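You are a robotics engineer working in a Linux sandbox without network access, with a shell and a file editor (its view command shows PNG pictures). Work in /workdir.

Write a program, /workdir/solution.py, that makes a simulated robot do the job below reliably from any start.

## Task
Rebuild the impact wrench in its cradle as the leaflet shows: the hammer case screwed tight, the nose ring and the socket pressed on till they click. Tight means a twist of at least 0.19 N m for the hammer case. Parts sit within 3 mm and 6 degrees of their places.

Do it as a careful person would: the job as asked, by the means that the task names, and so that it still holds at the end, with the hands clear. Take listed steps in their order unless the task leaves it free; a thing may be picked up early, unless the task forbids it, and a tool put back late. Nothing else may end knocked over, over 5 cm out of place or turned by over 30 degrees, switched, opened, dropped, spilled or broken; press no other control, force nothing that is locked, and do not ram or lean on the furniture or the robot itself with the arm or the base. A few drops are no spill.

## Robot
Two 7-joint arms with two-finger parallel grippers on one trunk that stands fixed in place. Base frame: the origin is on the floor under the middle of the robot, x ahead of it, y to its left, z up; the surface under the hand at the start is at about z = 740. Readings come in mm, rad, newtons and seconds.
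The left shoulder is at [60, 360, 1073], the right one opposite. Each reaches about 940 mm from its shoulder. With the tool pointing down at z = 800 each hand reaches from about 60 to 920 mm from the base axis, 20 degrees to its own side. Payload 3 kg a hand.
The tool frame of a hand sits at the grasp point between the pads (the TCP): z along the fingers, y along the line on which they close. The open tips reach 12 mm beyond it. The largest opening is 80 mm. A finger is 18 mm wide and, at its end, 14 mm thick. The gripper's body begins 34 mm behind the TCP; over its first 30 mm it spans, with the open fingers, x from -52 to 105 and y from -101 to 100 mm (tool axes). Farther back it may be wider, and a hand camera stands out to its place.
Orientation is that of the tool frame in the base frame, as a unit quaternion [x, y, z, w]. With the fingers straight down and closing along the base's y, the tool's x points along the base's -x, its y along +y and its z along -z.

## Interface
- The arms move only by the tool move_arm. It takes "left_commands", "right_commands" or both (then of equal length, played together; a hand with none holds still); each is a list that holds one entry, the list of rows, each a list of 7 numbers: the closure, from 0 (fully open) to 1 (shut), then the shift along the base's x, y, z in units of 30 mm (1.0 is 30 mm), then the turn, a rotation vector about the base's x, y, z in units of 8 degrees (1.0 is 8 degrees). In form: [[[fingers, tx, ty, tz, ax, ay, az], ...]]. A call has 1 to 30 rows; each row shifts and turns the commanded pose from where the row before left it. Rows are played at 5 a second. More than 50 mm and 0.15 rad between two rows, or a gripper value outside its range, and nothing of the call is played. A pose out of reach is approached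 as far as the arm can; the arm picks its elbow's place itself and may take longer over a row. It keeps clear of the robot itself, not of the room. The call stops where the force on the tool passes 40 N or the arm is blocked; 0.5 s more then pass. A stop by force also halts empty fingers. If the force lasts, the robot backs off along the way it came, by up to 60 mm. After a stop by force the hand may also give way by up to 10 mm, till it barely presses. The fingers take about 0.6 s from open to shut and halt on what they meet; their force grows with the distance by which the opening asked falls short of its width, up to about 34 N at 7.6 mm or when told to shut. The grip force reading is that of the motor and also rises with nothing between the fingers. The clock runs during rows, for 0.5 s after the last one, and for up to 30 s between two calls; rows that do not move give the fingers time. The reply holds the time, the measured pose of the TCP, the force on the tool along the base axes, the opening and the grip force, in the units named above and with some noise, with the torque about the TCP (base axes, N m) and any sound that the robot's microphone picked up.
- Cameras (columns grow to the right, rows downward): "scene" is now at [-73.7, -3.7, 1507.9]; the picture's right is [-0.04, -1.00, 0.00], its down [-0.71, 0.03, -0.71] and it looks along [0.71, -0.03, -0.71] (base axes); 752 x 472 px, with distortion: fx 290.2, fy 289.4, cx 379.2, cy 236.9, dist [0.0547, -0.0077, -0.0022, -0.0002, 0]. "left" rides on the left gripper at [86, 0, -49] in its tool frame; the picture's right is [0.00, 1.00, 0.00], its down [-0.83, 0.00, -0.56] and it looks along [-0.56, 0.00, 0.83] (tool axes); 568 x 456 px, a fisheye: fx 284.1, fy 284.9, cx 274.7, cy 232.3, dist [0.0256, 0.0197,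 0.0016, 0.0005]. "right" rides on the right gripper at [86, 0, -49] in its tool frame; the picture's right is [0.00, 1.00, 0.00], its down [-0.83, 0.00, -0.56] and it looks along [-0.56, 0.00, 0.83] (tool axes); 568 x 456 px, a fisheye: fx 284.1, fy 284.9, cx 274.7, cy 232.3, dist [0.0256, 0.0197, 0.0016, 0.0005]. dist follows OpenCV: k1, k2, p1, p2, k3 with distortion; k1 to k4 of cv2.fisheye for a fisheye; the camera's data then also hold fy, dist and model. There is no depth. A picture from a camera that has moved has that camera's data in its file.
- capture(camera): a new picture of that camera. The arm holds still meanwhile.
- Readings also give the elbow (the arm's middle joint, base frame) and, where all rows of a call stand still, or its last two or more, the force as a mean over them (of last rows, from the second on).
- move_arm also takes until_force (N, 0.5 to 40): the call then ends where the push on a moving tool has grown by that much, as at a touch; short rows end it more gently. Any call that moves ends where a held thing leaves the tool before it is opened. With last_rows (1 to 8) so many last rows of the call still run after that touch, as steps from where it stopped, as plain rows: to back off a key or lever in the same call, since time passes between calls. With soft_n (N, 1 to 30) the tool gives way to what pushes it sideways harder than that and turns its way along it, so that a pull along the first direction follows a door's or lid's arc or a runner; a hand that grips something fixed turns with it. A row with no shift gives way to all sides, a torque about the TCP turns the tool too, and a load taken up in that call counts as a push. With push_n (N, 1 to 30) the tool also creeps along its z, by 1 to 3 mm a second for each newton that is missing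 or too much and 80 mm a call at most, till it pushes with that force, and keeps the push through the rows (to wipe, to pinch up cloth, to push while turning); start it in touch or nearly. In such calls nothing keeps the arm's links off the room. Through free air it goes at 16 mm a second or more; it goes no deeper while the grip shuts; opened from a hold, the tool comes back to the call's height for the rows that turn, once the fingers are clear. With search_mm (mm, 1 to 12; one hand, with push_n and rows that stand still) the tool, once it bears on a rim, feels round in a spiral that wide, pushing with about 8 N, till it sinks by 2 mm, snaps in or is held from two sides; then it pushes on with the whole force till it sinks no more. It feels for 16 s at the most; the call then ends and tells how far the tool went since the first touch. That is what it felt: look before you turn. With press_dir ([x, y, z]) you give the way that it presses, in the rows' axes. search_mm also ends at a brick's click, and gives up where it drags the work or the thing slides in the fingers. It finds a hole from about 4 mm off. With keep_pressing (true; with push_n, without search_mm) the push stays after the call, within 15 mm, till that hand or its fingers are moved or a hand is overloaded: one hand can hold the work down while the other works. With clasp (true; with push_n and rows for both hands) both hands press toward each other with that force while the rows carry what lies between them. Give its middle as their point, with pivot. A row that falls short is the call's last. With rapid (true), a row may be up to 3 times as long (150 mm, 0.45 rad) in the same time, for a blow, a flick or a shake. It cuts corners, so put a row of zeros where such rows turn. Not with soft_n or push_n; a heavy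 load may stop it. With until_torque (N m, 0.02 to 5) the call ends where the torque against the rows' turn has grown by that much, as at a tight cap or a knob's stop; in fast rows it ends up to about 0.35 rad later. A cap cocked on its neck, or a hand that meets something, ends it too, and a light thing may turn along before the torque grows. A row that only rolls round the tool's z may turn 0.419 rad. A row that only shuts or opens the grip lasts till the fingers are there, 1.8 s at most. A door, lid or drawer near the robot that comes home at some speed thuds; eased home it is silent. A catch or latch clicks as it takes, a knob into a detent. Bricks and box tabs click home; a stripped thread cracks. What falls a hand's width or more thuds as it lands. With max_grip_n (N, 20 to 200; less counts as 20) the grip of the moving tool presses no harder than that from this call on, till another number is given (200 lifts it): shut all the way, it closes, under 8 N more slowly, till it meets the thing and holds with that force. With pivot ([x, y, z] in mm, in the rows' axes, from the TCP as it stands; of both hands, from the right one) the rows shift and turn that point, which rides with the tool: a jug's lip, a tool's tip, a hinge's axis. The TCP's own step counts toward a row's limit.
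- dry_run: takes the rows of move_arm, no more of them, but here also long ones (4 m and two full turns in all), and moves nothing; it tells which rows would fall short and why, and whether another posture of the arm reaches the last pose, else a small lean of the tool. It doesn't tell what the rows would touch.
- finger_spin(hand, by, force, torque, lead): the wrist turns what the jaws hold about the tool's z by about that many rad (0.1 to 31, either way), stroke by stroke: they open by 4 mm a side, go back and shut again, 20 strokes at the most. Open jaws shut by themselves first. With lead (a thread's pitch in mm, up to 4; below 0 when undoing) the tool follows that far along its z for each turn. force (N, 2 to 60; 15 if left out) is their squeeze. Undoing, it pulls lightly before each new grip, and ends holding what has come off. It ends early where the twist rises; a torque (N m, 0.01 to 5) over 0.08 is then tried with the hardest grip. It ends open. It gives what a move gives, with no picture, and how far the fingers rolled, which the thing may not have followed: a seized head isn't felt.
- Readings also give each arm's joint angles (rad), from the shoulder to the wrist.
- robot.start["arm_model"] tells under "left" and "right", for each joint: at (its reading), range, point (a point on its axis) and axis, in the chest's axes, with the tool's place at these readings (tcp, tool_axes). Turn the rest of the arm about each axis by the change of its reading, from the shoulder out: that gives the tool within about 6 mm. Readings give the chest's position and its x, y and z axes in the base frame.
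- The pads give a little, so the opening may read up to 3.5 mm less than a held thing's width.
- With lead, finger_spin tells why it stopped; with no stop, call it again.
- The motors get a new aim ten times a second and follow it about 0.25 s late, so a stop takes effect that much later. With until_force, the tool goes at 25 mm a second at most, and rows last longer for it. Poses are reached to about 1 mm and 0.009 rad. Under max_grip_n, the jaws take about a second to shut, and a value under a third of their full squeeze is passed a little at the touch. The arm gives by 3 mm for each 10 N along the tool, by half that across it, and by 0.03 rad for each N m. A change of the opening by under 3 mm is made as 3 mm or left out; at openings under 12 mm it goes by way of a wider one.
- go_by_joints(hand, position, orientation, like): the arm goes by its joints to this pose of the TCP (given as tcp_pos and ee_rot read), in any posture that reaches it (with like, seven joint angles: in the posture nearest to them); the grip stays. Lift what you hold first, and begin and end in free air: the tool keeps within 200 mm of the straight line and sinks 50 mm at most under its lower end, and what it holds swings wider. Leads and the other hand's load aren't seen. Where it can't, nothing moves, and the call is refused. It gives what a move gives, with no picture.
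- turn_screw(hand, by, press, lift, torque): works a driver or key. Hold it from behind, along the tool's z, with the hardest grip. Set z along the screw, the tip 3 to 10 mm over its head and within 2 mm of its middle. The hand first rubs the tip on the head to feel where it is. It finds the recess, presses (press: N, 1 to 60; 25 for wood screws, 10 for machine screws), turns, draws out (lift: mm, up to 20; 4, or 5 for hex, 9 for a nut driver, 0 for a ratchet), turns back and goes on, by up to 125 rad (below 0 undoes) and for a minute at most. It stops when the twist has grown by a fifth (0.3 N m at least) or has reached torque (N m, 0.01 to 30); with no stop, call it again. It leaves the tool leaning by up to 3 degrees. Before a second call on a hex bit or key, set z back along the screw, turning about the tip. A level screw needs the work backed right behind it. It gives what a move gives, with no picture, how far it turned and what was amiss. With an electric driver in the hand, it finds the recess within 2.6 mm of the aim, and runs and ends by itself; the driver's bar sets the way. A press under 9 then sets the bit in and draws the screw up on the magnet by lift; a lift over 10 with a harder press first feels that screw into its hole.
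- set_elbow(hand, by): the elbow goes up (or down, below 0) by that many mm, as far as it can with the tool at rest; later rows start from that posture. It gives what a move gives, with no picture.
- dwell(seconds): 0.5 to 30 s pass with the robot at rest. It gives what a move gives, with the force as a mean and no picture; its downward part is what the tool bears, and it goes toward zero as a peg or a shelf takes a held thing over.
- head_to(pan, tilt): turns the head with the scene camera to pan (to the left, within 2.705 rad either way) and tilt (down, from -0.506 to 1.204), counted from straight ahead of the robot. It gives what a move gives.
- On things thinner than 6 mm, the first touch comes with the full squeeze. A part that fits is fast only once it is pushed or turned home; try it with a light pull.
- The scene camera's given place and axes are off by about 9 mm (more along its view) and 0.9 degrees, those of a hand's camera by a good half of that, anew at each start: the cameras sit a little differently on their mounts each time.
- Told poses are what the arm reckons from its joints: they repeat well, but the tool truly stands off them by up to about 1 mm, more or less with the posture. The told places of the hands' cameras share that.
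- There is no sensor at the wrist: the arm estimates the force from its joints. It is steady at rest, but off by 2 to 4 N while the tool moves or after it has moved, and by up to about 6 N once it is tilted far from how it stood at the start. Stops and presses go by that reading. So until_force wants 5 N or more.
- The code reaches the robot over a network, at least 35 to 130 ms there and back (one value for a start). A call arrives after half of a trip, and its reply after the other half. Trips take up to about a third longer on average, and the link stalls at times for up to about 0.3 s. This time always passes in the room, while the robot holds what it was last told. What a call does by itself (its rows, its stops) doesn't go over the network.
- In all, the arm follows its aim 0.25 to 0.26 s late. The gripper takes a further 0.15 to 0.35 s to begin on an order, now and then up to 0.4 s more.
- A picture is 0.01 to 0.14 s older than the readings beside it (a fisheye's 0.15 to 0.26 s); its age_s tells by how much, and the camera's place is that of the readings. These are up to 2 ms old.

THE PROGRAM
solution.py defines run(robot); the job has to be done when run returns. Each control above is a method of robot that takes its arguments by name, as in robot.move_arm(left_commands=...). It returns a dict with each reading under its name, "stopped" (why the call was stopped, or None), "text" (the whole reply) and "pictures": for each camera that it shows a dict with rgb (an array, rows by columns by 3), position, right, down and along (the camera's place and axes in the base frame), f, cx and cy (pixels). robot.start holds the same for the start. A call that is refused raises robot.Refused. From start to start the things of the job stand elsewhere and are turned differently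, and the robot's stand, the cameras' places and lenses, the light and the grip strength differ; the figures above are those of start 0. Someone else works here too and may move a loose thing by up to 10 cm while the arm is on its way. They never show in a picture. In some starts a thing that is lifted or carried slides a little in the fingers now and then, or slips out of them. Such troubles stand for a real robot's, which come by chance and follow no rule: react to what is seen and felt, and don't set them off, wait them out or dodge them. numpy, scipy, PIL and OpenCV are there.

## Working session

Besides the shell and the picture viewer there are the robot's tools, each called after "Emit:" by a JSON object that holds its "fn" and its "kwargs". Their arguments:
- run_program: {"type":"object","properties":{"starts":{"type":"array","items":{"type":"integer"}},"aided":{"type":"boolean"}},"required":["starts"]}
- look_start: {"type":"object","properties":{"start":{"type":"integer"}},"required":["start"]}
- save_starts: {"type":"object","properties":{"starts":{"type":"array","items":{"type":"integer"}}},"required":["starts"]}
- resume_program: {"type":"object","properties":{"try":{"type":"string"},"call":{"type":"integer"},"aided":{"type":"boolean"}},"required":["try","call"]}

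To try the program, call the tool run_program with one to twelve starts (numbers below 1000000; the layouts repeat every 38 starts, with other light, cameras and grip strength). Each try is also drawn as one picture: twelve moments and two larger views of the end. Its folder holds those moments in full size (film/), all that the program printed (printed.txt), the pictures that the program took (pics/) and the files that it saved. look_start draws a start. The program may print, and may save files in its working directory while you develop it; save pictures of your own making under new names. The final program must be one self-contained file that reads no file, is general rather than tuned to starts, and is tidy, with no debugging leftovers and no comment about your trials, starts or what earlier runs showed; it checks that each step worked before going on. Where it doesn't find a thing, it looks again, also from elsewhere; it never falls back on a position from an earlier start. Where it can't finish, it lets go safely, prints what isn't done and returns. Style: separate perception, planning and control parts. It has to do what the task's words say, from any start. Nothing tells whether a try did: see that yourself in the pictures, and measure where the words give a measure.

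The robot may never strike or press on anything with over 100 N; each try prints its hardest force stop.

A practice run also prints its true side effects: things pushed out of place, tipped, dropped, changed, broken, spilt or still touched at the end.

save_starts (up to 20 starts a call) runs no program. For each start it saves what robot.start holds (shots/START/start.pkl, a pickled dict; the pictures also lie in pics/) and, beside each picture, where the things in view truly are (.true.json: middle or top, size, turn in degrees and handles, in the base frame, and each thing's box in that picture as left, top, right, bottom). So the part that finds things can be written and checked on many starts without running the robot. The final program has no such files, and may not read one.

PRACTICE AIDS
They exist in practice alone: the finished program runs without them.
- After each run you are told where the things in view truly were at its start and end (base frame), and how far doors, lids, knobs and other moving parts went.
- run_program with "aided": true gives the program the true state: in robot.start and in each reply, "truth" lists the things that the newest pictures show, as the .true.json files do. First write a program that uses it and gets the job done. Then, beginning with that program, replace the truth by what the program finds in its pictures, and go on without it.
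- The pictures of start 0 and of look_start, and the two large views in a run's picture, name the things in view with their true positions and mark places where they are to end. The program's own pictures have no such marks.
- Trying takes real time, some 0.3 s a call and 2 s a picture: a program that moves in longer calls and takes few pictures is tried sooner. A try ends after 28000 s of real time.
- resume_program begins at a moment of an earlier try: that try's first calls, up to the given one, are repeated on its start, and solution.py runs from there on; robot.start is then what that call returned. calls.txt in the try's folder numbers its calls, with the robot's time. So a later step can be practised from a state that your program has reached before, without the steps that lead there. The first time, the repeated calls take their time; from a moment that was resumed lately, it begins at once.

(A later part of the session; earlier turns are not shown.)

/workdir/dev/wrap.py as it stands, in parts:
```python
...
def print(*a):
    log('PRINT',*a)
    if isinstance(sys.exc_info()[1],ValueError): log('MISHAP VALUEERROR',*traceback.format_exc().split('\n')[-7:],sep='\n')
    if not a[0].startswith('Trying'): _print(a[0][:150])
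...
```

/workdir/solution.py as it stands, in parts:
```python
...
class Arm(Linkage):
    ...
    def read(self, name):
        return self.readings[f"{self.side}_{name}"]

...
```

```bash
cd /workdir && sed -n 1720,2200p solution.py
```

```text
    return (shape.distance(pose.local(fingers(load.width + 2).skin)).min() < 0.3
            or PALM.distance(pose(shape.skin)).min() < 1.5)


def blocked(tool, opening, relief, ways=(0, 8, 20, 35, HOVER)):
    """Whether the hand would touch something at a pose or on its way there and back."""
    return (relief.at_wall(tool, opening)
            or any(relief.hand_gap(tool.shifted(-way * tool.axis), opening) < 0.1 for way in ways))


def make_grasp(arm, thing, pose, tool, spare, relief):
    """The grasp at a tool pose, drawn back as far as the surroundings ask; None if it would not hold."""
    def way_back(clearance):
        return max(0.0, clearance - gap) / -tool.axis[2]

    part, (width, low, high) = thing.part, thing.part.waist
    opening = min(width + spare, 80)
    gap = min(relief.hand_gap(tool, w) for w in (opening, width))
    ample = pad_contact(part, pose.inv() @ tool.shifted(-way_back(2.4) * tool.axis)) >= 5
    back = way_back(1.4 if ample else 0.4)
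    tool = tool.shifted(-back * tool.axis)
    load, contact = Thing(part, tool.inv() @ pose), pad_contact(part, pose.inv() @ tool)
    if contact < min(5, 0.4 * (high - low)) or fouls(load) or blocked(tool, opening, relief):
        return None
    cramped = relief.hand_gap(tool, opening, 6) < -1
    slant, camera_low = angle_between(tool.axis, -pose.axis), tool.R[:, 0] @ pose.axis < 0
    cost = (slant / 15 + camera_low * slant / (2 * width) + lean_of(tool) / 30 + arm.wrist_turn(tool)[1] / 150
            + back / 4 + 8 / contact + 1.5 * cramped + (13 - spare) / 5 + 8 * tool.R[2, 1] ** 2 + 6 * relief.bars(tool))
    return Grasp(tool, cost, thing, load, opening)


def grasps(arm, thing, relief, anyhow=False, aside=0.0):
    """The grasps that suit building a thing in, or (anyhow) all that lift it; the cheapest first."""
    part, found = thing.part, []
    holds = part.holds + tuple(np.arange(part.waist[1] + 7, part.waist[2] - 9, 12)) * anyhow
    for way in [thing] + [thing.upturned] * part.two_way:
        level_roll = heading(way.pose.R.T @ np.cross(UP, way.pose.axis)) - 90
        for roll, slant, hold in product(np.arange(0, 360, 15), WIDE_SLANTS if anyhow else SLANTS, holds):
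            R = tool_axes(level_roll + roll, slant)
            tool = way.pose @ Pose(R, hold * UP + aside * R[:, 0])
            if lean_of(tool) < 60.5 and arm.may_reach(tool):
                found += [make_grasp(arm, thing, way.pose, tool, spare, relief) for spare in (13, 8)]
    return sorted(filter(None, found), key=lambda grasp: grasp.cost)


def makeshift_grasp(arm, thing, tool, relief):
    """The grasp at a tool pose, wherever the pads meet the thing; None if they would not pinch it squarely."""
    points = tool.local(thing.pose(thing.part.shape.skin))
    points = points[(np.abs(points[:, 0]) < 9) & (points[:, 2] > -7) & (points[:, 2] < FINGERTIP)]
    if not len(points):
        return None
    one, other = (points[across > across.max() - 1.5].mean(0) for across in (points[:, 1], -points[:, 1]))
    (x, y, z), width = (one + other) / 2, round(np.ptp(points[:, 1]))
    if np.hypot(*(one - other)[::2]) > 3 or abs(y) > 3 or np.hypot(x, z - 2) > 7.5 or not 6 < width < 70:
        return None
    tool = tool.shifted(y * tool.R[:, 1])
    load = Thing(thing.part, tool.inv() @ thing.pose, width=width)
    if not arm.may_reach(tool) or fouls(load) or any(blocked(tool, width + spare, relief) for spare in (0, 10)):
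        return None
    cost = (6 + lean_of(tool) / 30 + arm.wrist_turn(tool)[1] / 150 + np.linalg.norm(load.middle) / 6
            + (relief.hand_gap(tool, width + 10, 5) < 1) + 6 * relief.bars(tool))
    return Grasp(tool, cost, thing, load, width + 10)


def makeshift_grasps(arm, thing, relief, aside):
    """Grasps across any stretch of a thing, or on its two ends, that only serve to move it."""
    axis, height = thing.pose.axis, thing.part.shape.height
    turns = [tool_axes(heading(axis) + yaw, lean) for yaw, lean in product(range(0, 360, 30), range(-60, 61, 5))]
    found = [makeshift_grasp(arm, thing, Pose(R, thing.pose(hold * UP) + R @ (aside, 0, -back)), relief)
             for R, hold, back in product(turns, np.arange(height / 2 % 6, height, 6), (0, 3, 6, 8))
             if not 0.12 < abs(R[:, 1] @ axis) < 0.99]
    return list(filter(None, found))


@dataclass
class Setting(Option):
    """How a held part is set down: its home, and how far above it the fingers let go."""
    home: Pose
    fall: float


def best_setting(arm, load, homes, relief, most_fall, to_beat=np.inf):
    """The cheapest way to bring a load, given in the tool's frame, to one of its homes; or None."""
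    found, width = [], load.width
    for home in homes:
        tool = home @ load.pose.inv()
        if lean_of(tool) > 66 or not arm.may_reach(tool):
            continue
        fall = max(0.0, 0.6 - min(relief.hand_gap(tool, opening, 1) for opening in (width + 6, width)))
        if fall <= most_fall and not blocked(tool.shifted(fall * UP), width + 6, relief, (20, 35, HOVER)):
            cramped = relief.hand_gap(tool.shifted(fall * UP), width + 6, 4) < 0
            backward = max(0.0, tool.axis @ arm.outward) + max(0.0, -tool.axis[0])
            slantwise = abs(wrap(heading(tool.R[:, 1]) - 90 + 50 * SIDES[arm.side], 180))
            cost = fall / 4 + cramped + 5 * backward + slantwise / 60 + arm.wrist_turn(tool)[1] / 100
            found.append(Setting(tool, cost + 6 * relief.bars(tool), home, fall))
    return easiest(arm, found, relief, to_beat)


@dataclass
class Plan:
    """How a thing is taken and set down."""
    grasp: Grasp
    setting: Setting
    cost: float


def best_plan(arm, options, homes, relief, most_fall):
    """The cheapest way to take a thing by one of these grasps to one of the homes, or None."""
    best, to_beat = None, np.inf
    for grasp in options[:300]:
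        if grasp.cost > to_beat - 0.3:
            break
        setting = best_setting(arm, grasp.load, homes, relief, most_fall, to_beat - grasp.cost)
        cost = grasp.cost + setting.cost + arm.best_posture(grasp.tool, relief)[1] if setting else np.inf
        if cost < to_beat:
            best, to_beat = Plan(grasp, setting, cost), cost
    return best


def relocation(arm, thing, places, homes, relief, offset):
    """A plan to one of the places (lists of poses), if possible to one from which it can be built in."""
    options = [grasp for aside in {offset, -offset}
               for grasp in grasps(arm, thing, relief, True, aside) + makeshift_grasps(arm, thing, relief, aside)]
    options, fallback = sorted(options, key=lambda grasp: grasp.cost), None
    for poses in places if options else ():
        plan = best_plan(arm, options, poses, relief, 3)
        waiting = plan and at_rest(thing.part, plan.setting.home)
        if plan and best_plan(arm, grasps(arm, waiting, relief), homes, relief, thing.part.fall):
            return plan
        fallback = fallback or plan
    return fallback


@dataclass
class Shove(Grasp):
    """The open fingers astride a thing, and the shift by which they push it."""
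    shift: np.ndarray


def shoves(arm, thing, tool, relief, way=24):
    """The ways to push a thing sideways with the fingers astride it at a tool pose."""
    points = thing.pose(thing.part.shape.skin)
    x, y, z = tool.local(points).T
    bite, between = FINGERTIP - z[np.abs(x) < 9].min(initial=FINGERTIP), y[np.abs(x) < 12]
    if bite < 3 or np.ptp(between) > 73:
        return
    tool, opening = tool.shifted((between.min() + between.max()) / 2 * tool.R[:, 1]), round(np.ptp(between) + 7)
    load = Thing(thing.part, tool.inv() @ thing.pose, width=opening - 2)
    if not arm.may_reach(tool) or blocked(tool, opening, relief) or fouls(load):
        return
    for shift in (way * tool.R[:, 1], -way * tool.R[:, 1]):
        passed = [tool.shifted(shift / 2), tool.shifted(shift)]
        if relief.gap(points + shift, 2) > -2.5 and not any(blocked(pose, opening, relief) for pose in passed):
            crowded = np.mean(relief.heights(points + shift, 25) > points[:, 2].min() + 3)
            cost = 3 * crowded + 4 / bite + np.linalg.norm(load.middle) / 30 + lean_of(tool) / 60
            yield Shove(tool, cost + arm.wrist_turn(tool)[1] / 300 + relief.bars(tool), thing, load, opening, shift)


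def best_shove(arm, thing, relief):
    """The best way to push a thing toward free room, or None."""
    places = [thing.pose(hold * thing.part.shape.height * UP) + rise * UP
              for hold, rise in product((0.25, 0.5, 0.75), (0, 4, 8, 12, 17))]
    tools = [Pose(tool_axes(yaw, lean), place)
             for yaw, lean, place in product(range(0, 360, 15), range(-45, 61, 15), places)]
    return easiest(arm, [shove for tool in tools for shove in shoves(arm, thing, tool, relief)], relief)


def rests(arm, thing, spot, tilt):
    """Poses with this tilt in which a part can wait on a level spot; if it lies, its top is toward the arm."""
    shape, pose = thing.part.shape, thing.pose
    tilted = turn((0, 1, 0), tilt - pose.tilt) @ turn(UP, -heading(pose.axis)) @ pose.R
    yaws = (0, -25, 25, -50, 50) if tilt in thing.part.lying_tilts else range(0, 360, 20)
    turns = [turn(UP, heading(arm.shoulder - spot) + yaw) @ tilted for yaw in yaws]
    return [Pose(R, spot - R @ shape.middle - ((shape.skin - shape.middle) @ R[2]).min() * UP) for R in turns]


def at_rest(part, pose):
    """A part that was let go on a level place; if it only leans, it has tipped back onto its base."""
    points = pose(part.shape.skin)
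    righted = pose.turned(swing(pose.axis, UP), points[points[:, 2].argmin()])
    return Thing(part, righted if pose.tilt < 40 else pose, 0.4)


def viewpoints(arm, thing, relief, screens, attempt=0):
    """Two tool poses that show a thing from close by and from different sides; others at late attempts."""
    middle, options = thing.middle, []
    points = thing.pose(thing.part.shape.coarse_skin)
    from_wall = max(0.0, 140 - (middle[1] - relief.wall_y)) / 30
    across = np.cross(UP, unit(arm.shoulder - middle) + (0, from_wall, 0))
    for yaw, lean in product(range(0, 360, 30), (0, 15, 30)):
        tool = Pose(tool_axes(yaw), middle + (50 + 1.1 * thing.part.shape.radius) * UP)
        tool = relief.raised(tool.turned(turn(across, lean), middle))
        eye = tool(NOMINAL_MOUNT.p)
        hidden = np.any([shape.hides(pose.local(points), pose.local(eye)) for shape, pose in screens], 0).mean()
        strain = arm.best_posture(tool, relief)[1] if arm.may_reach(tool) else np.inf
        if np.isfinite(strain):
            cost = 3 * hidden + lean / 30 + strain + arm.wrist_turn(tool)[1] / 150 + np.linalg.norm(eye - middle) / 100
            change = (attempt > 2) * np.cos(np.radians(yaw + 130 * attempt))
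            options.append((tool, eye - middle, cost + change + 6 * relief.bars(tool)))
    pairs = [(a[2] + b[2] + abs(angle_between(a[1], b[1]) - 55) / 12, a[0], b[0]) for a, b in combinations(options, 2)]
    return min(pairs, key=lambda pair: pair[0])[1:] if pairs else ()


def station(arm, housing, relief, bearing=0.0):
    """Where an idle hand waits and watches the work; with a bearing, from nearer the robot."""
    tool = camera_at(housing.p + (-10, 0, 66) + 265 * arm.outward, -90 * SIDES[arm.side], 35)
    return relief.raised(tool.turned(turn(UP, bearing * SIDES[arm.side]), housing.p))


def open_air(arm, housing):
    """A pose high over the arm's half of the bench, from which it gets everywhere."""
    return Pose(tool_axes(-45 * SIDES[arm.side]), housing.p + (-60, 0, 170) + 240 * arm.outward)


def showing(arm, held, housing, relief):
    """Poses for a holding hand and for the other one, whose camera then sees the underside of the load."""
    spot = housing.p + (-60, 0, 185)
    tools = [Pose(turn(np.cross(UP, arm.outward), tilt) @ turn(UP, yaw), spot) @ held.inv()
             for tilt, yaw in product((25, 45, 65), range(0, 360, 15))]
    options = [Option(tool, 2 * max(tool.axis @ arm.outward, 0) + lean_of(tool) / 30 + arm.wrist_turn(tool)[1] / 150
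                      + 6 * relief.bars(tool)) for tool in tools]
    holder = easiest(arm, options, relief) or options[0]
    return holder.tool, camera_at(spot - 150 * arm.outward - 30 * UP, 90 * SIDES[arm.side], 55)


def from_above(arm, point, relief, opening):
    """The handiest pose that points straight down at a point."""
    tools = [Pose(tool_axes(yaw), point) for yaw in range(0, 360, 15)]
    return min(tools, key=lambda tool: arm.wrist_turn(tool)[1] - 20 * min(relief.hand_gap(tool, opening), 0))


def watching_bearing(arm, plan):
    """The bearing from which this idle arm sees the part past the fingers that hold it."""
    load, home = plan.grasp.load, plan.setting.home
    eye = plan.setting.tool.local(home.p + 265 * arm.outward + 40 * UP)
    hidden = fingers(load.width).hides(load.pose(load.part.shape.skin), eye, 0.5)
    return 50.0 if hidden.mean() > 0.75 else 0.0


def free_spots(arm, grid, bare, relief, radius, count=8):
    """Level places on a grid, bare for some way around, within easy reach and away from the table's front edge."""
    heights = relief.heights(grid.reshape(-1, 3), 2).reshape(bare.shape)
    kernel = disc(radius / 2 + 3)
    flat = cv2.dilate(heights, kernel) - cv2.erode(heights, kernel) < 1
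    low = np.pad(bare & (heights < TABLE + BOARD_THICKNESS + 1), 1).astype(np.uint8)
    room = 2 * cv2.distanceTransform(low, cv2.DIST_L2, 5)[1:-1, 1:-1]
    reach = np.linalg.norm((grid - arm.shoulder)[..., :2], axis=-1)
    to_wall, to_edge = grid[..., 1] - relief.wall_y, grid[..., 0] - grid[0, 0, 0]
    merit = (np.minimum(room - radius, 45) - np.abs(reach - 600) / 4 + np.minimum(to_wall, 230)
             + 0.7 * np.minimum(to_edge, 170))
    merit[~flat | (room <= radius)] = -np.inf
    spots = []
    while len(spots) < count and np.isfinite(merit.max()):
        cell = np.unravel_index(merit.argmax(), merit.shape)
        spots.append(np.r_[grid[cell][:2], heights[cell]])
        merit[np.linalg.norm(grid - grid[cell], axis=-1) < 70] = -np.inf
    return spots


# ======================================================================
# Control
# ======================================================================

class Mishap(Exception):
    """Something did not go as planned, but the step may be tried anew."""


class Refusal(Mishap):
    """A move could not even be begun."""


class GiveUp(Exception):
    """The job cannot be finished."""


class Arm(Linkage):
    """One arm with its gripper and camera. Poses are in the bench's frame, offset from the arm's own."""

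    def __init__(self, robot, side, readings):
        super().__init__(side, readings["arm_model"][side], readings["chest position"])
        self.robot, self.readings = robot, readings
        self.mount, self.table_tone = NOMINAL_MOUNT, np.zeros(3)
        self.offset, self.bias, self.told_shift = np.zeros((3, 3))
        self.asked_opening, self.load, self.drift, self.heard_click = 80.0, None, np.zeros(3), False
        self.aim = self.pose

    def read(self, name):
        return self.readings[f"{self.side}_{name}"]

    @property
    def pose(self):
        turned = Rotation.from_quat(self.read("ee_rot")).as_matrix()
        return Pose(turned, self.read("tcp_pos") + self.bias + self.offset)

    @property
    def posture(self):
        return np.array(self.read("joint angles"))

    @property
    def opening(self):
        return float(self.read("gripper_width"))

    @property
    def hand(self):
        """The gripper as solids."""
        return [(fingers(round(self.opening)), self.pose), (PALM, self.pose)]

    @property
    def riders(self):
        """Points all over the hand and its load, in the tool's frame."""
        load = self.load
        front = load.pose(load.part.shape.coarse_skin) if load else fingers(round(self.asked_opening)).skin
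        return np.vstack([PALM.coarse_skin, fingers(round(self.opening)).skin, front])

    @property
    def clearance(self):
        return 18 if self.load else 12

    def shift_frame(self, by, views):
        self.offset, self.aim = self.offset + by, self.aim.shifted(by)
        for view in views:
            view.shift(by)

    def align_readings(self, views):
        """Makes the readings of the tool and the told places of its camera agree."""
        told_shift, bias = reading_errors(views)
        for view in views:
            view.shift(view.tool.R @ (self.told_shift - told_shift))
        self.aim, self.bias, self.told_shift = self.aim.shifted(bias - self.bias), bias, told_shift

    def call(self, control, **arguments):
        try:
            return getattr(self.robot, control)(**arguments)
        except self.robot.Refused as refusal:
            raise Refusal(f"the robot refused a call ({refusal})") from refusal

    def rows(self, path, pace=45.0, still=0):
        """The rows that lead from the present aim through these poses, pace mm a row at most."""
        rows, start, closure = [], self.aim, 1 - self.asked_opening / 80
        for goal in path:
            shift, spin = goal.p - start.p, Rotation.from_matrix(goal.R @ start.R.T).as_rotvec()
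            n = int(np.ceil(max(np.linalg.norm(shift) / pace, np.linalg.norm(spin) / min(0.14, pace / 100), 1e-6)))
            rows += [[closure, *(shift / 30 / n), *(spin / np.radians(8) / n)]] * n
            start = goal
        return [[float(x) for x in row] for row in rows + [[closure, 0, 0, 0, 0, 0, 0]] * still]

    def note(self, reply, aim=None):
        """Takes in a reply and tells whether the tool got to the aim, which is kept close to the reading."""
        self.readings.update({key: value for key, value in reply.items() if key != "pictures"})
        self.heard_click |= any(sound in str(reply.get("heard")) for sound in ("snap", "click"))
        self.aim = pose = self.pose
        if aim is None or reply["stopped"]:
            return False
        short, askew = aim.p - pose.p, Rotation.from_matrix(aim.R @ pose.R.T).magnitude()
        self.aim = Pose(aim.R if askew < 0.007 else pose.R, pose.p + np.clip(short, -0.6, 0.6))
        return np.linalg.norm(short) < 6 and askew < 0.04

    def move(self, *path, pace=45.0, still=0, **options):
        """Goes through the poses. True if the tool arrived without a stop."""
        rows = self.rows(path, pace, still)
        for first in range(0, len(rows), 30):
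            reply = self.call("move_arm", **{f"{self.side}_commands": [rows[first:first + 30]]}, **options)
            if reply["stopped"]:
                break
        return self.note(reply, path[-1] if path else self.aim)

    def travel(self, route):
        """Follows a route and comes to rest. True if the tool arrived."""
        if route is None:
            raise Refusal("there is no way")
        if not route.stops:
            return self.move(*route.path, still=4)
        top, goal = route.path
        swung = self.move(top, still=1) and all(self.swing_to(*stop) for stop in route.stops)
        return swung and self.move(goal, still=4)

    def swing_to(self, goal, posture):
        """Goes to a pose by the joints. If that is refused, goes half the way in rows, to plan anew from there."""
        try:
            reply = self.call("go_by_joints", hand=self.side, position=(goal.p - self.bias - self.offset).tolist(),
                              orientation=Rotation.from_matrix(goal.R).as_quat().tolist(), like=posture.tolist())
        except Refusal:
            R, p, _, _ = self.frames(np.linspace(self.posture, posture, 11)[1:6])
            self.move(*map(Pose, R, p), still=3)
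            raise
        return self.note(reply, goal)

    def settle(self, goal, pace=6.0):
        """Goes to a pose close by as exactly as the arm can."""
        for leeway in (0.65, 0.8, np.inf):
            arrived = self.move(goal, pace=pace, still=3)
            if not arrived or np.abs(goal.p - self.pose.p)[:2].max() < leeway:
                return arrived
            self.aim = Pose(self.aim.R, self.pose.p)

    def sink(self, depth, force):
        """Goes slowly straight down, until the push has grown by the force."""
        self.move(self.aim.shifted(-depth * UP), pace=1.3, still=2, until_force=force)

    def wiggle(self, middle, force):
        """Presses down while it turns to and fro, and circles a little, about the upright through a point."""
        path = [self.aim.turned(turn(UP, angle), middle).shifted(0.7 * level(bearing))
                for angle, bearing in ((4, 0), (8, 90), (0, 180), (-8, 270), (-4, 0))]
        self.move(*path, self.aim, pace=2.5, still=2, push_n=force, press_dir=(-UP).tolist())

    def back_off(self, way):
        self.move(self.aim.shifted(-way * self.aim.axis), pace=10, still=4)

    def set_opening(self, width):
        """Sets the opening that the next rows ask for."""
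        self.asked_opening = float(np.clip(width, 0, 80))

    def open_to(self, width):
        self.set_opening(width)
        self.move(still=4)

    def grip(self, load):
        """Shuts the fingers on a thing, whose pose is given in the tool's frame."""
        self.load, self.heard_click = load, False
        self.set_opening(load.width - load.part.squeeze)
        if not self.move(still=4):
            self.move(self.aim.shifted(0.8 * UP), still=4)
        self.check_load()

    def check_load(self):
        if self.load and not -5 < self.opening - self.load.width < 2:
            name, self.load = self.load.part.name, None
            self.open_to(min(self.opening + 10, 80))
            raise Mishap(f"the fingers do not hold the {name}")

    def let_go(self, way):
        self.open_to(self.load.width + 6)
        self.load = None
        self.back_off(way)

    def spin(self, angle, torque, pitch):
        """Screws what stands between the fingers. True if it bears the torque and hardly turns any more."""
        reply = self.call("finger_spin", hand=self.side, by=angle, force=15, torque=torque if angle > 0 else 2 * torque,
                          lead=float(np.copysign(pitch, angle)))
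        self.note(reply)
        self.set_opening(self.opening)
        return "rose to the torque" in str(reply["stopped"]) and abs(reply["fingers rolled"]) < 1

    def look(self):
        view = View(self.call("capture", camera=self.side)["pictures"][self.side], self.opening, self.mount)
        view.table_tone, view.misfit = self.table_tone, view.tool.p - self.read("tcp_pos")
        view.shift(self.offset - view.tool.R @ self.told_shift)
        return view


def move_together(arms, goals, still=0):
    """Moves the arms at once."""
    count = max(len(arm.rows([goal])) for arm, goal in zip(arms, goals)) + still
    rows = [arm.rows([goal], still=count - len(arm.rows([goal]))) for arm, goal in zip(arms, goals)]
    for first in range(0, count, 30):
        reply = arms[0].call("move_arm", **{f"{arm.side}_commands": [own[first:first + 30]]
                                            for arm, own in zip(arms, rows)})
        if reply["stopped"]:
            break
    for arm, goal in zip(arms, goals):
        arm.note(reply, goal)


# ======================================================================
# The first look round
# ======================================================================

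# Camera places for the survey of the left half: yaw, lean, x and y from the bore, and the opening.
SURVEY = [(0, 0, -175, 135, 10), (0, 0, -175, 400, 80), (-90, 0, -105, 500, 45), (-90, 0, -25, 330, 80),
          (-90, 0, 95, 480, 10), (-70, 10, 125, 300, 45), (0, 15, 35, 400, 80), (0, 20, 75, 135, 80),
          (50, 0, 25, 150, 45), (70, 0, -115, 150, 80)]
CLOSE_SURVEY = [(0, 0, -150, 60, 80), (-60, 0, -20, 170, 80)]
ASIDES = [(0, 0, 0), (-30, 25, 0), (20, -20, -15)]


def survey_pose(side, bore, stop):
    yaw, lean, x, y, _ = stop
    return camera_at((bore[0] + x, bore[1] + y * SIDES[side], TABLE + 230), yaw * SIDES[side], lean)


def find_wrench(arms, pictures):
```

```bash
cd /workdir && sed -n 2200,2701p solution.py
```

```text
def find_wrench(arms, pictures):
    """Roughly the middle of the red wrench, from the first pictures or else from other places."""
    red = red_middle([View(pictures[arm.side], 80, NOMINAL_MOUNT) for arm in arms])
    for x, y in ((480, 170), (640, 200), (480, 380)):
        if red is None:
            move_together(arms, [camera_at((x, y * SIDES[arm.side], TABLE + 330)) for arm in arms], still=5)
            red = red_middle([arm.look() for arm in arms])
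    if red is None:
        raise GiveUp("the wrench is not to be found")
    return red


def take_survey(arms, bore):
    """For each side, the pictures from the survey's places."""
    views = {arm.side: [] for arm in arms}
    for stop in SURVEY:
        for arm in arms:
            arm.set_opening(stop[-1])
        move_together(arms, [survey_pose(arm.side, bore, stop) for arm in arms], still=5)
        for arm in arms:
            views[arm.side].append(arm.look())
    return views


def adjust_arm(arm, views, red):
    """Learns the arm's camera and the table from its views. Returns the housing as this arm sees it."""
    x, y = int(red[0]), sorted(int(red[1]) + SIDES[arm.side] * dy for dy in (-50, 550))
    arm.align_readings(views)
    found = calibrate(views, (x - 250, x + 230, *y), TABLE)
    if found is None:
        raise Mishap(f"the {arm.side} camera could not be calibrated")
    arm.mount, table = found
    arm.shift_frame((TABLE - table) * UP, views)
    arm.table_tone = Chart(views, (x - 240, x + 160, *y), TABLE).table_tone()
    for view in views:
        view.table_tone = arm.table_tone
    housing = find_housing(views, red)
    if housing.score < 0.25:
        raise Mishap(f"the {arm.side} camera does not show the housing")
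    return housing.pose


def furnished_bench(views, housing):
    """The bench with its boards and its leaflet."""
    charts = {side: half_chart(views[side], housing, side) for side in SIDES}
    boards = {side: find_board(views[side], charts[side], BOARDS[side]).pose for side in SIDES}
    return Bench(housing, boards, find_leaflet(list(charts.values()), housing))


def map_bench(arms, views, red):
    """Finds the housing, the boards, the leaflet and the parts, in one frame for both arms."""
    seen = [adjust_arm(arm, views[arm.side], red) for arm in arms]
    housing = Pose(turn(UP, np.mean([pose.yaw for pose in seen])), np.mean([pose.p for pose in seen], 0))
    if np.linalg.norm(seen[0].p - seen[1].p) > 6:
        raise Mishap("the two hands see the housing in different places")
    for arm, pose in zip(arms, seen):
        arm.shift_frame((housing.p - pose.p) * (1, 1, 0), views[arm.side])
    bench, first_hammer_part = furnished_bench(views, housing), STEPS.index(SEAT)
    bench.explore("left", views["left"], STEPS[:first_hammer_part], False)
    bench.explore("right", views["right"], STEPS[first_hammer_part:], False)
    return bench


def survey(arms, pictures):
    """The bench, looked over again from a little aside if the pictures do not tell enough."""
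    red = find_wrench(arms, pictures)
    for aside in ASIDES:
        try:
            return map_bench(arms, take_survey(arms, red - RED_FROM_BORE * level(0) + aside), red)
        except (Mishap, ValueError) as mishap:
            print(f"Looking again: {mishap}.")
    raise GiveUp("the bench could not be made out")


# ======================================================================
# The job
# ======================================================================

CASE_PITCH, CASE_RISE, CASE_TORQUE = 1.5, 5.0, 0.3
PRESS_OPENINGS = {NOSE_RING: 37, SOCKET: 6}
NUDGES = [(0, 0, 0), (0, 0, 0), (0.9, 0, 0), (-0.9, 0, 0), (0, 0.9, 0), (0, -0.9, 0)]


class Job:
    """Takes the parts one after the other and builds them in."""

    def __init__(self, robot):
        readings = {key: value for key, value in robot.start.items() if key != "pictures"}
        self.arms = {side: Arm(robot, side, readings) for side in SIDES}
        self.robot, self.bench = robot, None
        self.worker, self.attempts, self.searches, self.work_in_doubt = self.arms["left"], 0, 0, False

    @property
    def watcher(self):
        return self.other(self.worker)

    def other(self, arm):
        return next(other for other in self.arms.values() if other is not arm)

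    # ---- getting about

    def relief(self, arm, more=(), but=None):
        return self.bench.relief(self.other(arm).hand + list(more), but)

    def go(self, arm, final, more=(), short=0.0):
        """Takes the tool over everything to a pose, or to that pose shifted by short, and brings it to rest."""
        relief, goal, arrived = self.relief(arm, more), final.shifted(short), False
        try:
            arrived = arm.travel(plan_route(arm, goal, final, relief))
        except Refusal:
            detour = open_air(arm, self.bench.housing)
            with suppress(Refusal):
                arrived = (arm.travel(plan_route(arm, detour, detour, relief) or straight_route(arm, detour, relief))
                           and arm.travel(plan_route(arm, goal, final, relief)))
        if not arrived:
            arm.check_load()
            self.bench.barred.append(final)
            raise Mishap(f"the {arm.side} hand did not get to where it was sent")

    def park(self, arm, bearing=0.0, more=()):
        goal = station(arm, self.bench.housing, self.bench.relief(more), bearing)
        if np.linalg.norm(goal.p - arm.aim.p) > 5:
            arm.set_opening(80)
            self.go(arm, goal, more)

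    def work_with(self, side, more=()):
        """Gives the work to one arm and takes the other out of its way."""
        self.worker = self.arms[side]
        self.park(self.watcher, more=more)
        return self.worker

    # ---- looking

    def close_views(self, thing):
        """Two pictures of a thing from close by."""
        arm, views = self.worker, []
        arm.set_opening(80)
        for tool in viewpoints(arm, thing, self.relief(arm, [thing.solid]), self.bench.screens(thing), self.attempts):
            self.go(arm, tool, [thing.solid])
            views.append(arm.look())
        return views

    def work_views(self, thing):
        """Close views of the work, lined up with it, where the thing may be on top."""
        views = self.close_views(thing)
        self.bench.follow_work(views, [thing.solid])
        for view in views:
            register(view, self.bench.work, [thing.solid])
        return views

    def twin_views(self, thing):
        """A view of the work from each hand, the worker's first, and how far that one was off."""
        views = [self.worker.look(), self.watcher.look()]
        eye = views[0].eye
        for view in views:
            register(view, self.bench.work, self.worker.hand + [thing.solid])
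        return views, views[0].eye - eye

    def search(self, side, aside):
        """Looks over one half of the bench anew, from places that lie aside of the survey's."""
        unseen = [(self.bench.next_part.shape, self.bench.homes(self.bench.next_part)[0].shifted(30 * UP))]
        arm, views = self.work_with(side, unseen), []
        arm.set_opening(80)
        for stop in SURVEY + CLOSE_SURVEY:
            tool = self.relief(arm, unseen).raised(survey_pose(side, self.bench.housing.p + aside, stop))
            with suppress(Mishap):
                self.go(arm, tool, unseen)
            views.append(arm.look())
        self.bench.review(side, views)

    def seek(self, part):
        """One more search for a part that is not known to lie anywhere, each time from elsewhere."""
        self.searches += 1
        if self.searches > 2 * len(ASIDES):
            raise GiveUp(f"the {part.name} is not to be found")
        if self.searches == 2 and self.inspect_work(0.38):
            return
        arm = self.worker if self.searches == 1 else self.watcher
        self.search(arm.side, ASIDES[(self.searches - 1) // 2])

    def inspect_work(self, least_score):
        """Tells whether a lost or badly set part lies on the work; if not, checks that the work still stands."""
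        part = self.bench.next_part
        expected = Thing(part, self.bench.homes(part)[0])
        self.work_with(self.worker.side, [expected.solid])
        views = self.work_views(Thing(part, expected.pose.shifted(10 * UP)))
        strays = [thing for thing in self.bench.loose if thing.part is part and self.bench.on_work(thing)]
        self.bench.loose = [thing for thing in self.bench.loose if thing not in strays]
        if part in self.bench.missing:
            seen = find_on_work(views, part, expected.pose, self.bench.screens(expected))
            if seen.score > least_score and not self.bench.built_in(seen):
                self.bench.add(seen, expected.pose, part not in (CASE, NOSE_RING, SOCKET))
                return True
        self.bench.loose += strays
        self.bench.verify_stack(views)
        return False

    def locate(self, thing):
        """Corrects a loose thing's pose by close views, or else forgets it. Tells whether it is there."""
        self.work_with(self.bench.side_of(thing.middle))
        views = self.close_views(thing)
        seen = recognise(views, thing, -7, 7, self.bench.screens(thing))
        if seen.score < max(0.36 - 0.03 * self.searches, 0.27) or self.bench.built_in(seen):
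            self.bench.loose.remove(thing)
            return False
        thing.pose, thing.score = (drive_end_first(views, seen) if thing.part is SOCKET else seen).pose, seen.score
        return True

    # ---- taking and putting down

    def reach_for(self, grasp):
        """Brings the open fingers round a thing, after a last look at it. Returns the thing as seen."""
        arm, thing = self.worker, Thing(grasp.thing.part, grasp.tool @ grasp.load.pose)
        arm.set_opening(grasp.opening)
        self.go(arm, grasp.tool, short=-HOVER * grasp.tool.axis)
        seen = refit([arm.look()], thing, self.bench.screens(grasp.thing), (2, 2, 0.03), (0.1, 0.1, 0.1))
        if seen.score < 0.25 or np.linalg.norm(seen.middle - thing.middle) > 2.5:
            raise Mishap(f"the {thing.part.name} has moved")
        tool = grasp.tool.shifted(seen.middle - thing.middle)
        arm.move(*[tool.shifted(-way * tool.axis) for way in (7, 4, 2, 1, 0)], pace=5, still=2, until_force=8)
        contact = pad_contact(seen.part, seen.pose.inv() @ arm.pose.shifted(tool.axis))
        planned = pad_contact(seen.part, seen.pose.inv() @ tool)
        if np.linalg.norm(arm.pose.p - tool.p) > 5 or contact < min(0.8 * planned, 6):
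            arm.back_off(HOVER)
            raise Mishap(f"the fingers met something on their way to the {thing.part.name}")
        return seen

    def pick(self, grasp):
        """Takes a loose thing; a grasp that fails is not tried twice."""
        arm = self.worker
        try:
            seen = self.reach_for(grasp)
            held = arm.pose.inv() @ seen.pose
            pinch = held.inv().p[2] * UP
            arm.grip(Thing(seen.part, held.shifted((0, -held(pinch)[1], 0)), width=grasp.load.width))
        except Mishap:
            self.bench.barred.append(grasp.tool)
            raise
        self.bench.loose.remove(grasp.thing)
        self.searches = 0

    def put_down(self, choices):
        """Sets the load on the bench, in the first of the listed places that the hand can reach."""
        arm, load = self.worker, self.worker.load
        for homes in choices:
            setting = best_setting(arm, load, homes, self.relief(arm), 8)
            if setting:
                self.go(arm, setting.tool, short=20 * UP)
                arm.move(setting.tool.shifted((setting.fall - 1.5) * UP), pace=1.5, still=2, until_force=5)
                self.bench.loose.append(at_rest(load.part, setting.home))
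                return arm.let_go(HOVER)
        raise GiveUp(f"there is no place to put the {load.part.name} down")

    def relocate(self, thing):
        """Moves a thing to a place from which it is easier to build in. Tells whether there was a way."""
        arm = self.worker
        places, relief = self.bench.waiting_places(arm, thing, self.relief(arm)), self.relief(arm, but=thing)
        for offset in PAD_OFFSETS:
            plan = relocation(arm, thing, places, self.bench.homes(thing.part), relief, offset)
            if plan:
                self.pick(plan.grasp)
                self.put_down([[plan.setting.home]])
                return True
        return False

    def shove(self, thing):
        """Pushes a thing toward free room. Tells whether there was a way."""
        arm = self.worker
        shove = best_shove(arm, thing, self.relief(arm, but=thing))
        if shove:
            self.bench.barred.append(shove.tool)
            self.reach_for(shove)
            arm.move(arm.aim.shifted(shove.shift), pace=2, still=3, until_force=10)
            thing.pose = thing.pose.shifted(0.85 * (arm.pose.p - shove.tool.p) * (1, 1, 0))
            arm.move(arm.aim.shifted(-2 * unit(shove.shift)), still=2)
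            arm.back_off(HOVER)
        return bool(shove)

    def shift_aside(self, thing):
        """Moves a thing that cannot be built in as it lies, or else a neighbour that is in the way."""
        for mover in [thing] + self.bench.neighbours(thing):
            if (mover is thing or self.locate(mover)) and (self.relocate(mover) or self.shove(mover)):
                return
        raise Mishap(f"the {thing.part.name} cannot be taken as it lies")

    # ---- setting in

    def measure_load(self):
        """Finds how the load sits in the fingers, against the housing. Tells whether it has slid."""
        arm = self.worker
        arm.check_load()
        part, held = arm.load.part, arm.load.pose
        views, arm.drift = self.twin_views(Thing(part, arm.pose @ held))
        seen = fit_held(views, part, held, self.bench.work + arm.hand)
        if seen.score < 0.2:
            raise Mishap(f"the {part.name} is not seen in the fingers")
        arm.load = Thing(part, views[0].tool.inv() @ seen.pose)
        return np.linalg.norm(arm.load.pose(part.shape.skin) - held(part.shape.skin), axis=1).max() > 3.5

    def line_up(self, setting):
        """Brings the load over its place until it is seen to sit still. Returns the setting that then fits."""
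        arm, part = self.worker, self.worker.load.part

        def best_of(homes):
            return best_setting(arm, arm.load, homes, self.relief(arm), part.fall + 1.5)

        in_place = setting is not None
        for _ in range(4):
            setting = setting or best_of(self.bench.homes(part))
            if setting is None:
                break
            if not in_place:
                self.go(arm, setting.tool, short=(self.bench.entry(part, setting.home) + 16) * UP)
            slid, in_place = self.measure_load(), False
            setting = best_of([setting.home])
            if setting and not slid:
                return setting
        raise Mishap(f"the {part.name} cannot be set in as it is held")

    def set_in(self):
        """Lowers the load until it is in its place and lets it go. Returns its home."""
        arm, part, setting = self.worker, self.worker.load.part, None
        for nudge in NUDGES:
            setting = self.line_up(setting)
            tool = setting.tool.shifted(-arm.drift)
            above = tool.shifted((max(self.bench.entry(part, setting.home), setting.fall) + 4) * UP + nudge)
            arm.settle(above)
            arm.sink(arm.aim.p[2] - tool.p[2] - setting.fall + 1.5, 6)
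            if part is SOCKET:
                arm.wiggle(setting.home.p, 8)
            arm.check_load()
            if arm.pose.p[2] - tool.p[2] < max(part.fall, setting.fall) + 1:
                arm.let_go(HOVER)
                return setting.home
            arm.move(above.shifted(2 * UP), pace=4, still=4)
        raise Mishap(f"the {part.name} does not go into its place")

    def look_at_part(self, part, home):
        """A part that was let go at its home, as the hands see it; from closer by if in doubt."""
        expected = Thing(part, home)
        views, _ = self.twin_views(expected)
        seen = fit_seated(views, part, home, self.bench.work + self.worker.hand)
        if seen.score < 0.36 or not is_home(seen, home):
            seen = find_on_work(self.work_views(expected), part, home, self.bench.screens(expected))
        if seen.score < 0.3:
            raise Mishap(f"the {part.name} is not seen in its place")
        if part is PLANET:
            self.bench.follow_carrier(views, seen)
        return seen

    # ---- fastening

    def turn_case(self, home, angle):
        """Turns the case from above. Tells whether it has stopped at the full twist and stays so."""
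        arm, opening, start = self.worker, CASE.waist[0] + 10, home.shifted(CASE_RISE * UP)
        tool = from_above(arm, start(CASE.holds[0] * UP), self.relief(arm), opening)
        arm.set_opening(opening)
        self.go(arm, tool, [(CASE.shape, start)], 35 * UP)
        arm.move(tool, pace=5, still=2, until_force=8)
        tight = False
        for _ in range(5 if angle > 0 else 1):
            tight = tight or arm.spin(angle, CASE_TORQUE, CASE_PITCH)
        arm.open_to(opening)
        arm.back_off(HOVER)
        return tight

    def screw_on(self, home):
        """Screws the case tight; if it jams askew, turns it back and starts anew."""
        for _ in range(3):
            tight, seen = self.turn_case(home, 20), self.look_at_part(CASE, home)
            if is_home(seen, home) == tight:
                return seen, tight
            if tight:
                self.turn_case(home, -7)
        raise GiveUp("the hammer case does not screw on tight")

    def press_on(self, part, home):
        """Presses a part down with the fingertips. Tells whether it has clicked."""
        arm, opening, room = self.worker, PRESS_OPENINGS[part], part.fall + 6
        tool = from_above(arm, home((part.shape.height + FINGERTIP) * UP), self.relief(arm), opening)
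        arm.set_opening(opening)
        for depth in (14, 22, 26):
            if not arm.heard_click:
                self.go(arm, tool, [(part.shape, home.shifted(part.fall * UP))], room * UP)
                arm.sink(room + depth, 33)
                arm.move(tool.shifted(HOVER * UP), pace=10, still=4)
        return arm.heard_click

    def find_square_drive(self):
        """Measures how the anvil's square drive stands, now that the case is on."""
        anvil, ring = self.bench.latest(ANVIL.name), self.bench.latest(NOSE_RING.name)
        self.work_with(self.worker.side)
        views = self.work_views(Thing(NOSE_RING, ring.pose.shifted(10 * UP)))
        seen = fit_square(views, anvil, [thing.solid for thing in self.bench.stack[-2:]])
        if seen.score > 0.25:
            anvil.pose = seen.pose

    def find_square_hole(self):
        """Shows the held socket's underside to the other hand, to learn how its square hole is turned."""
        arm, watcher = self.worker, self.watcher
        holding, watching = showing(arm, arm.load.pose, self.bench.housing, self.relief(arm))
        aside = watching.shifted(60 * watcher.outward)
        self.go(arm, holding)
        watcher.move(aside, watching, still=4)
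        views = [arm.look(), watcher.look(), watcher.look()]
        watcher.move(aside)
        self.park(watcher)
        arm.check_load()
        seen = fit_held(views[:2], SOCKET, arm.load.pose, arm.hand[:1])
        angle, clear = square_turn(views[1:], seen)
        arm.load = Thing(SOCKET, views[0].tool.inv() @ seen.pose @ Pose(turn(UP, angle)))
        if clear < 0.15:
            raise Mishap("the socket's square hole is not seen")

    # ---- the whole

    def build_in(self, thing):
        """One attempt to bring a loose thing into its place."""
        part = thing.part
        if part is SOCKET:
            self.find_square_drive()
        if not self.locate(thing):
            return
        arm, relief = self.worker, self.relief(self.worker, but=thing)
        plan = best_plan(arm, grasps(arm, thing, relief), self.bench.homes(part), relief, part.fall)
        if plan is None:
            return self.shift_aside(thing)
        self.park(self.watcher, watching_bearing(self.watcher, plan))
        self.pick(plan.grasp)
        if part is SOCKET:
            self.find_square_hole()
        home = self.set_in()
        if part is CASE:
            seen, fast = self.screw_on(home)
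        else:
            fast = part not in PRESS_OPENINGS or self.press_on(part, home)
            seen = self.look_at_part(part, home)
        if not self.bench.add(seen, home, fast):
            raise Mishap(f"the {part.name} does not sit right")

    def free_hand(self):
        arm = self.worker
        if arm.load:
            thing = Thing(arm.load.part, Pose(tool_axes()) @ arm.load.pose)
            self.put_down(self.bench.waiting_places(arm, thing, self.relief(arm)))

    def advance(self):
        """Does the next thing that is due: tidying after a mishap, a search or an attempt."""
        self.free_hand()
        part = self.bench.next_part
        thing = max((thing for thing in self.bench.loose if thing.part is part), key=self.bench.on_work, default=None)
        if self.work_in_doubt:
            self.work_in_doubt = False
            self.inspect_work(0.42)
        elif thing and self.attempts % 6 == 5:
            self.search(self.bench.side_of(thing.middle), ASIDES[self.attempts // 6 % len(ASIDES)])
        elif thing:
            self.build_in(thing)
        else:
            self.seek(part)

    def finish(self):
        """Works until all parts are built in."""
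        self.bench = survey(list(self.arms.values()), self.robot.start["pictures"])
        most = 0
        while len(self.bench.stack) < len(STEPS):
            try:
                self.advance()
            except (Mishap, ValueError) as mishap:
                print(f"Trying again: {mishap}.")
                self.work_in_doubt |= np.linalg.norm((self.worker.pose.p - self.bench.housing.p)[:2]) < 70
            self.attempts += 1
            if len(self.bench.stack) > most:
                most, self.attempts, self.searches = len(self.bench.stack), 0, 0
                self.bench.barred.clear()
            elif self.attempts > 28:
                raise GiveUp(f"the {self.bench.next_part.name} could not be built in")

    def clear_hands(self):
        """Puts down what is held and takes both hands away from the work."""
        if self.bench is None:
            return
        with suppress(Mishap, GiveUp):
            self.free_hand()
        with suppress(Mishap):
            if self.worker.load:
                self.worker.sink(self.worker.pose.p[2] - TABLE, 5)
                self.worker.let_go(HOVER)
        for arm in (self.watcher, self.worker):
            with suppress(Mishap):
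                self.park(arm)


def run(robot):
    job = Job(robot)
    try:
        job.finish()
        print("The wrench is rebuilt.")
    except (GiveUp, Mishap) as reason:
        undone = STEPS[len(job.bench.stack):] if job.bench else STEPS
        print(f"Stopping: {reason}. Not built in: {', '.join(part.name for part in undone)}.")
    job.clear_hands()
```

```bash
cd /workdir && cp solution.py final_candidate_1.py && md5sum solution.py && python3 -c "
import ast;ast.parse(open('solution.py').read());print('ok')"
```

```text
12b387205c4628fd19c54b7323c3208f  solution.py
ok
```

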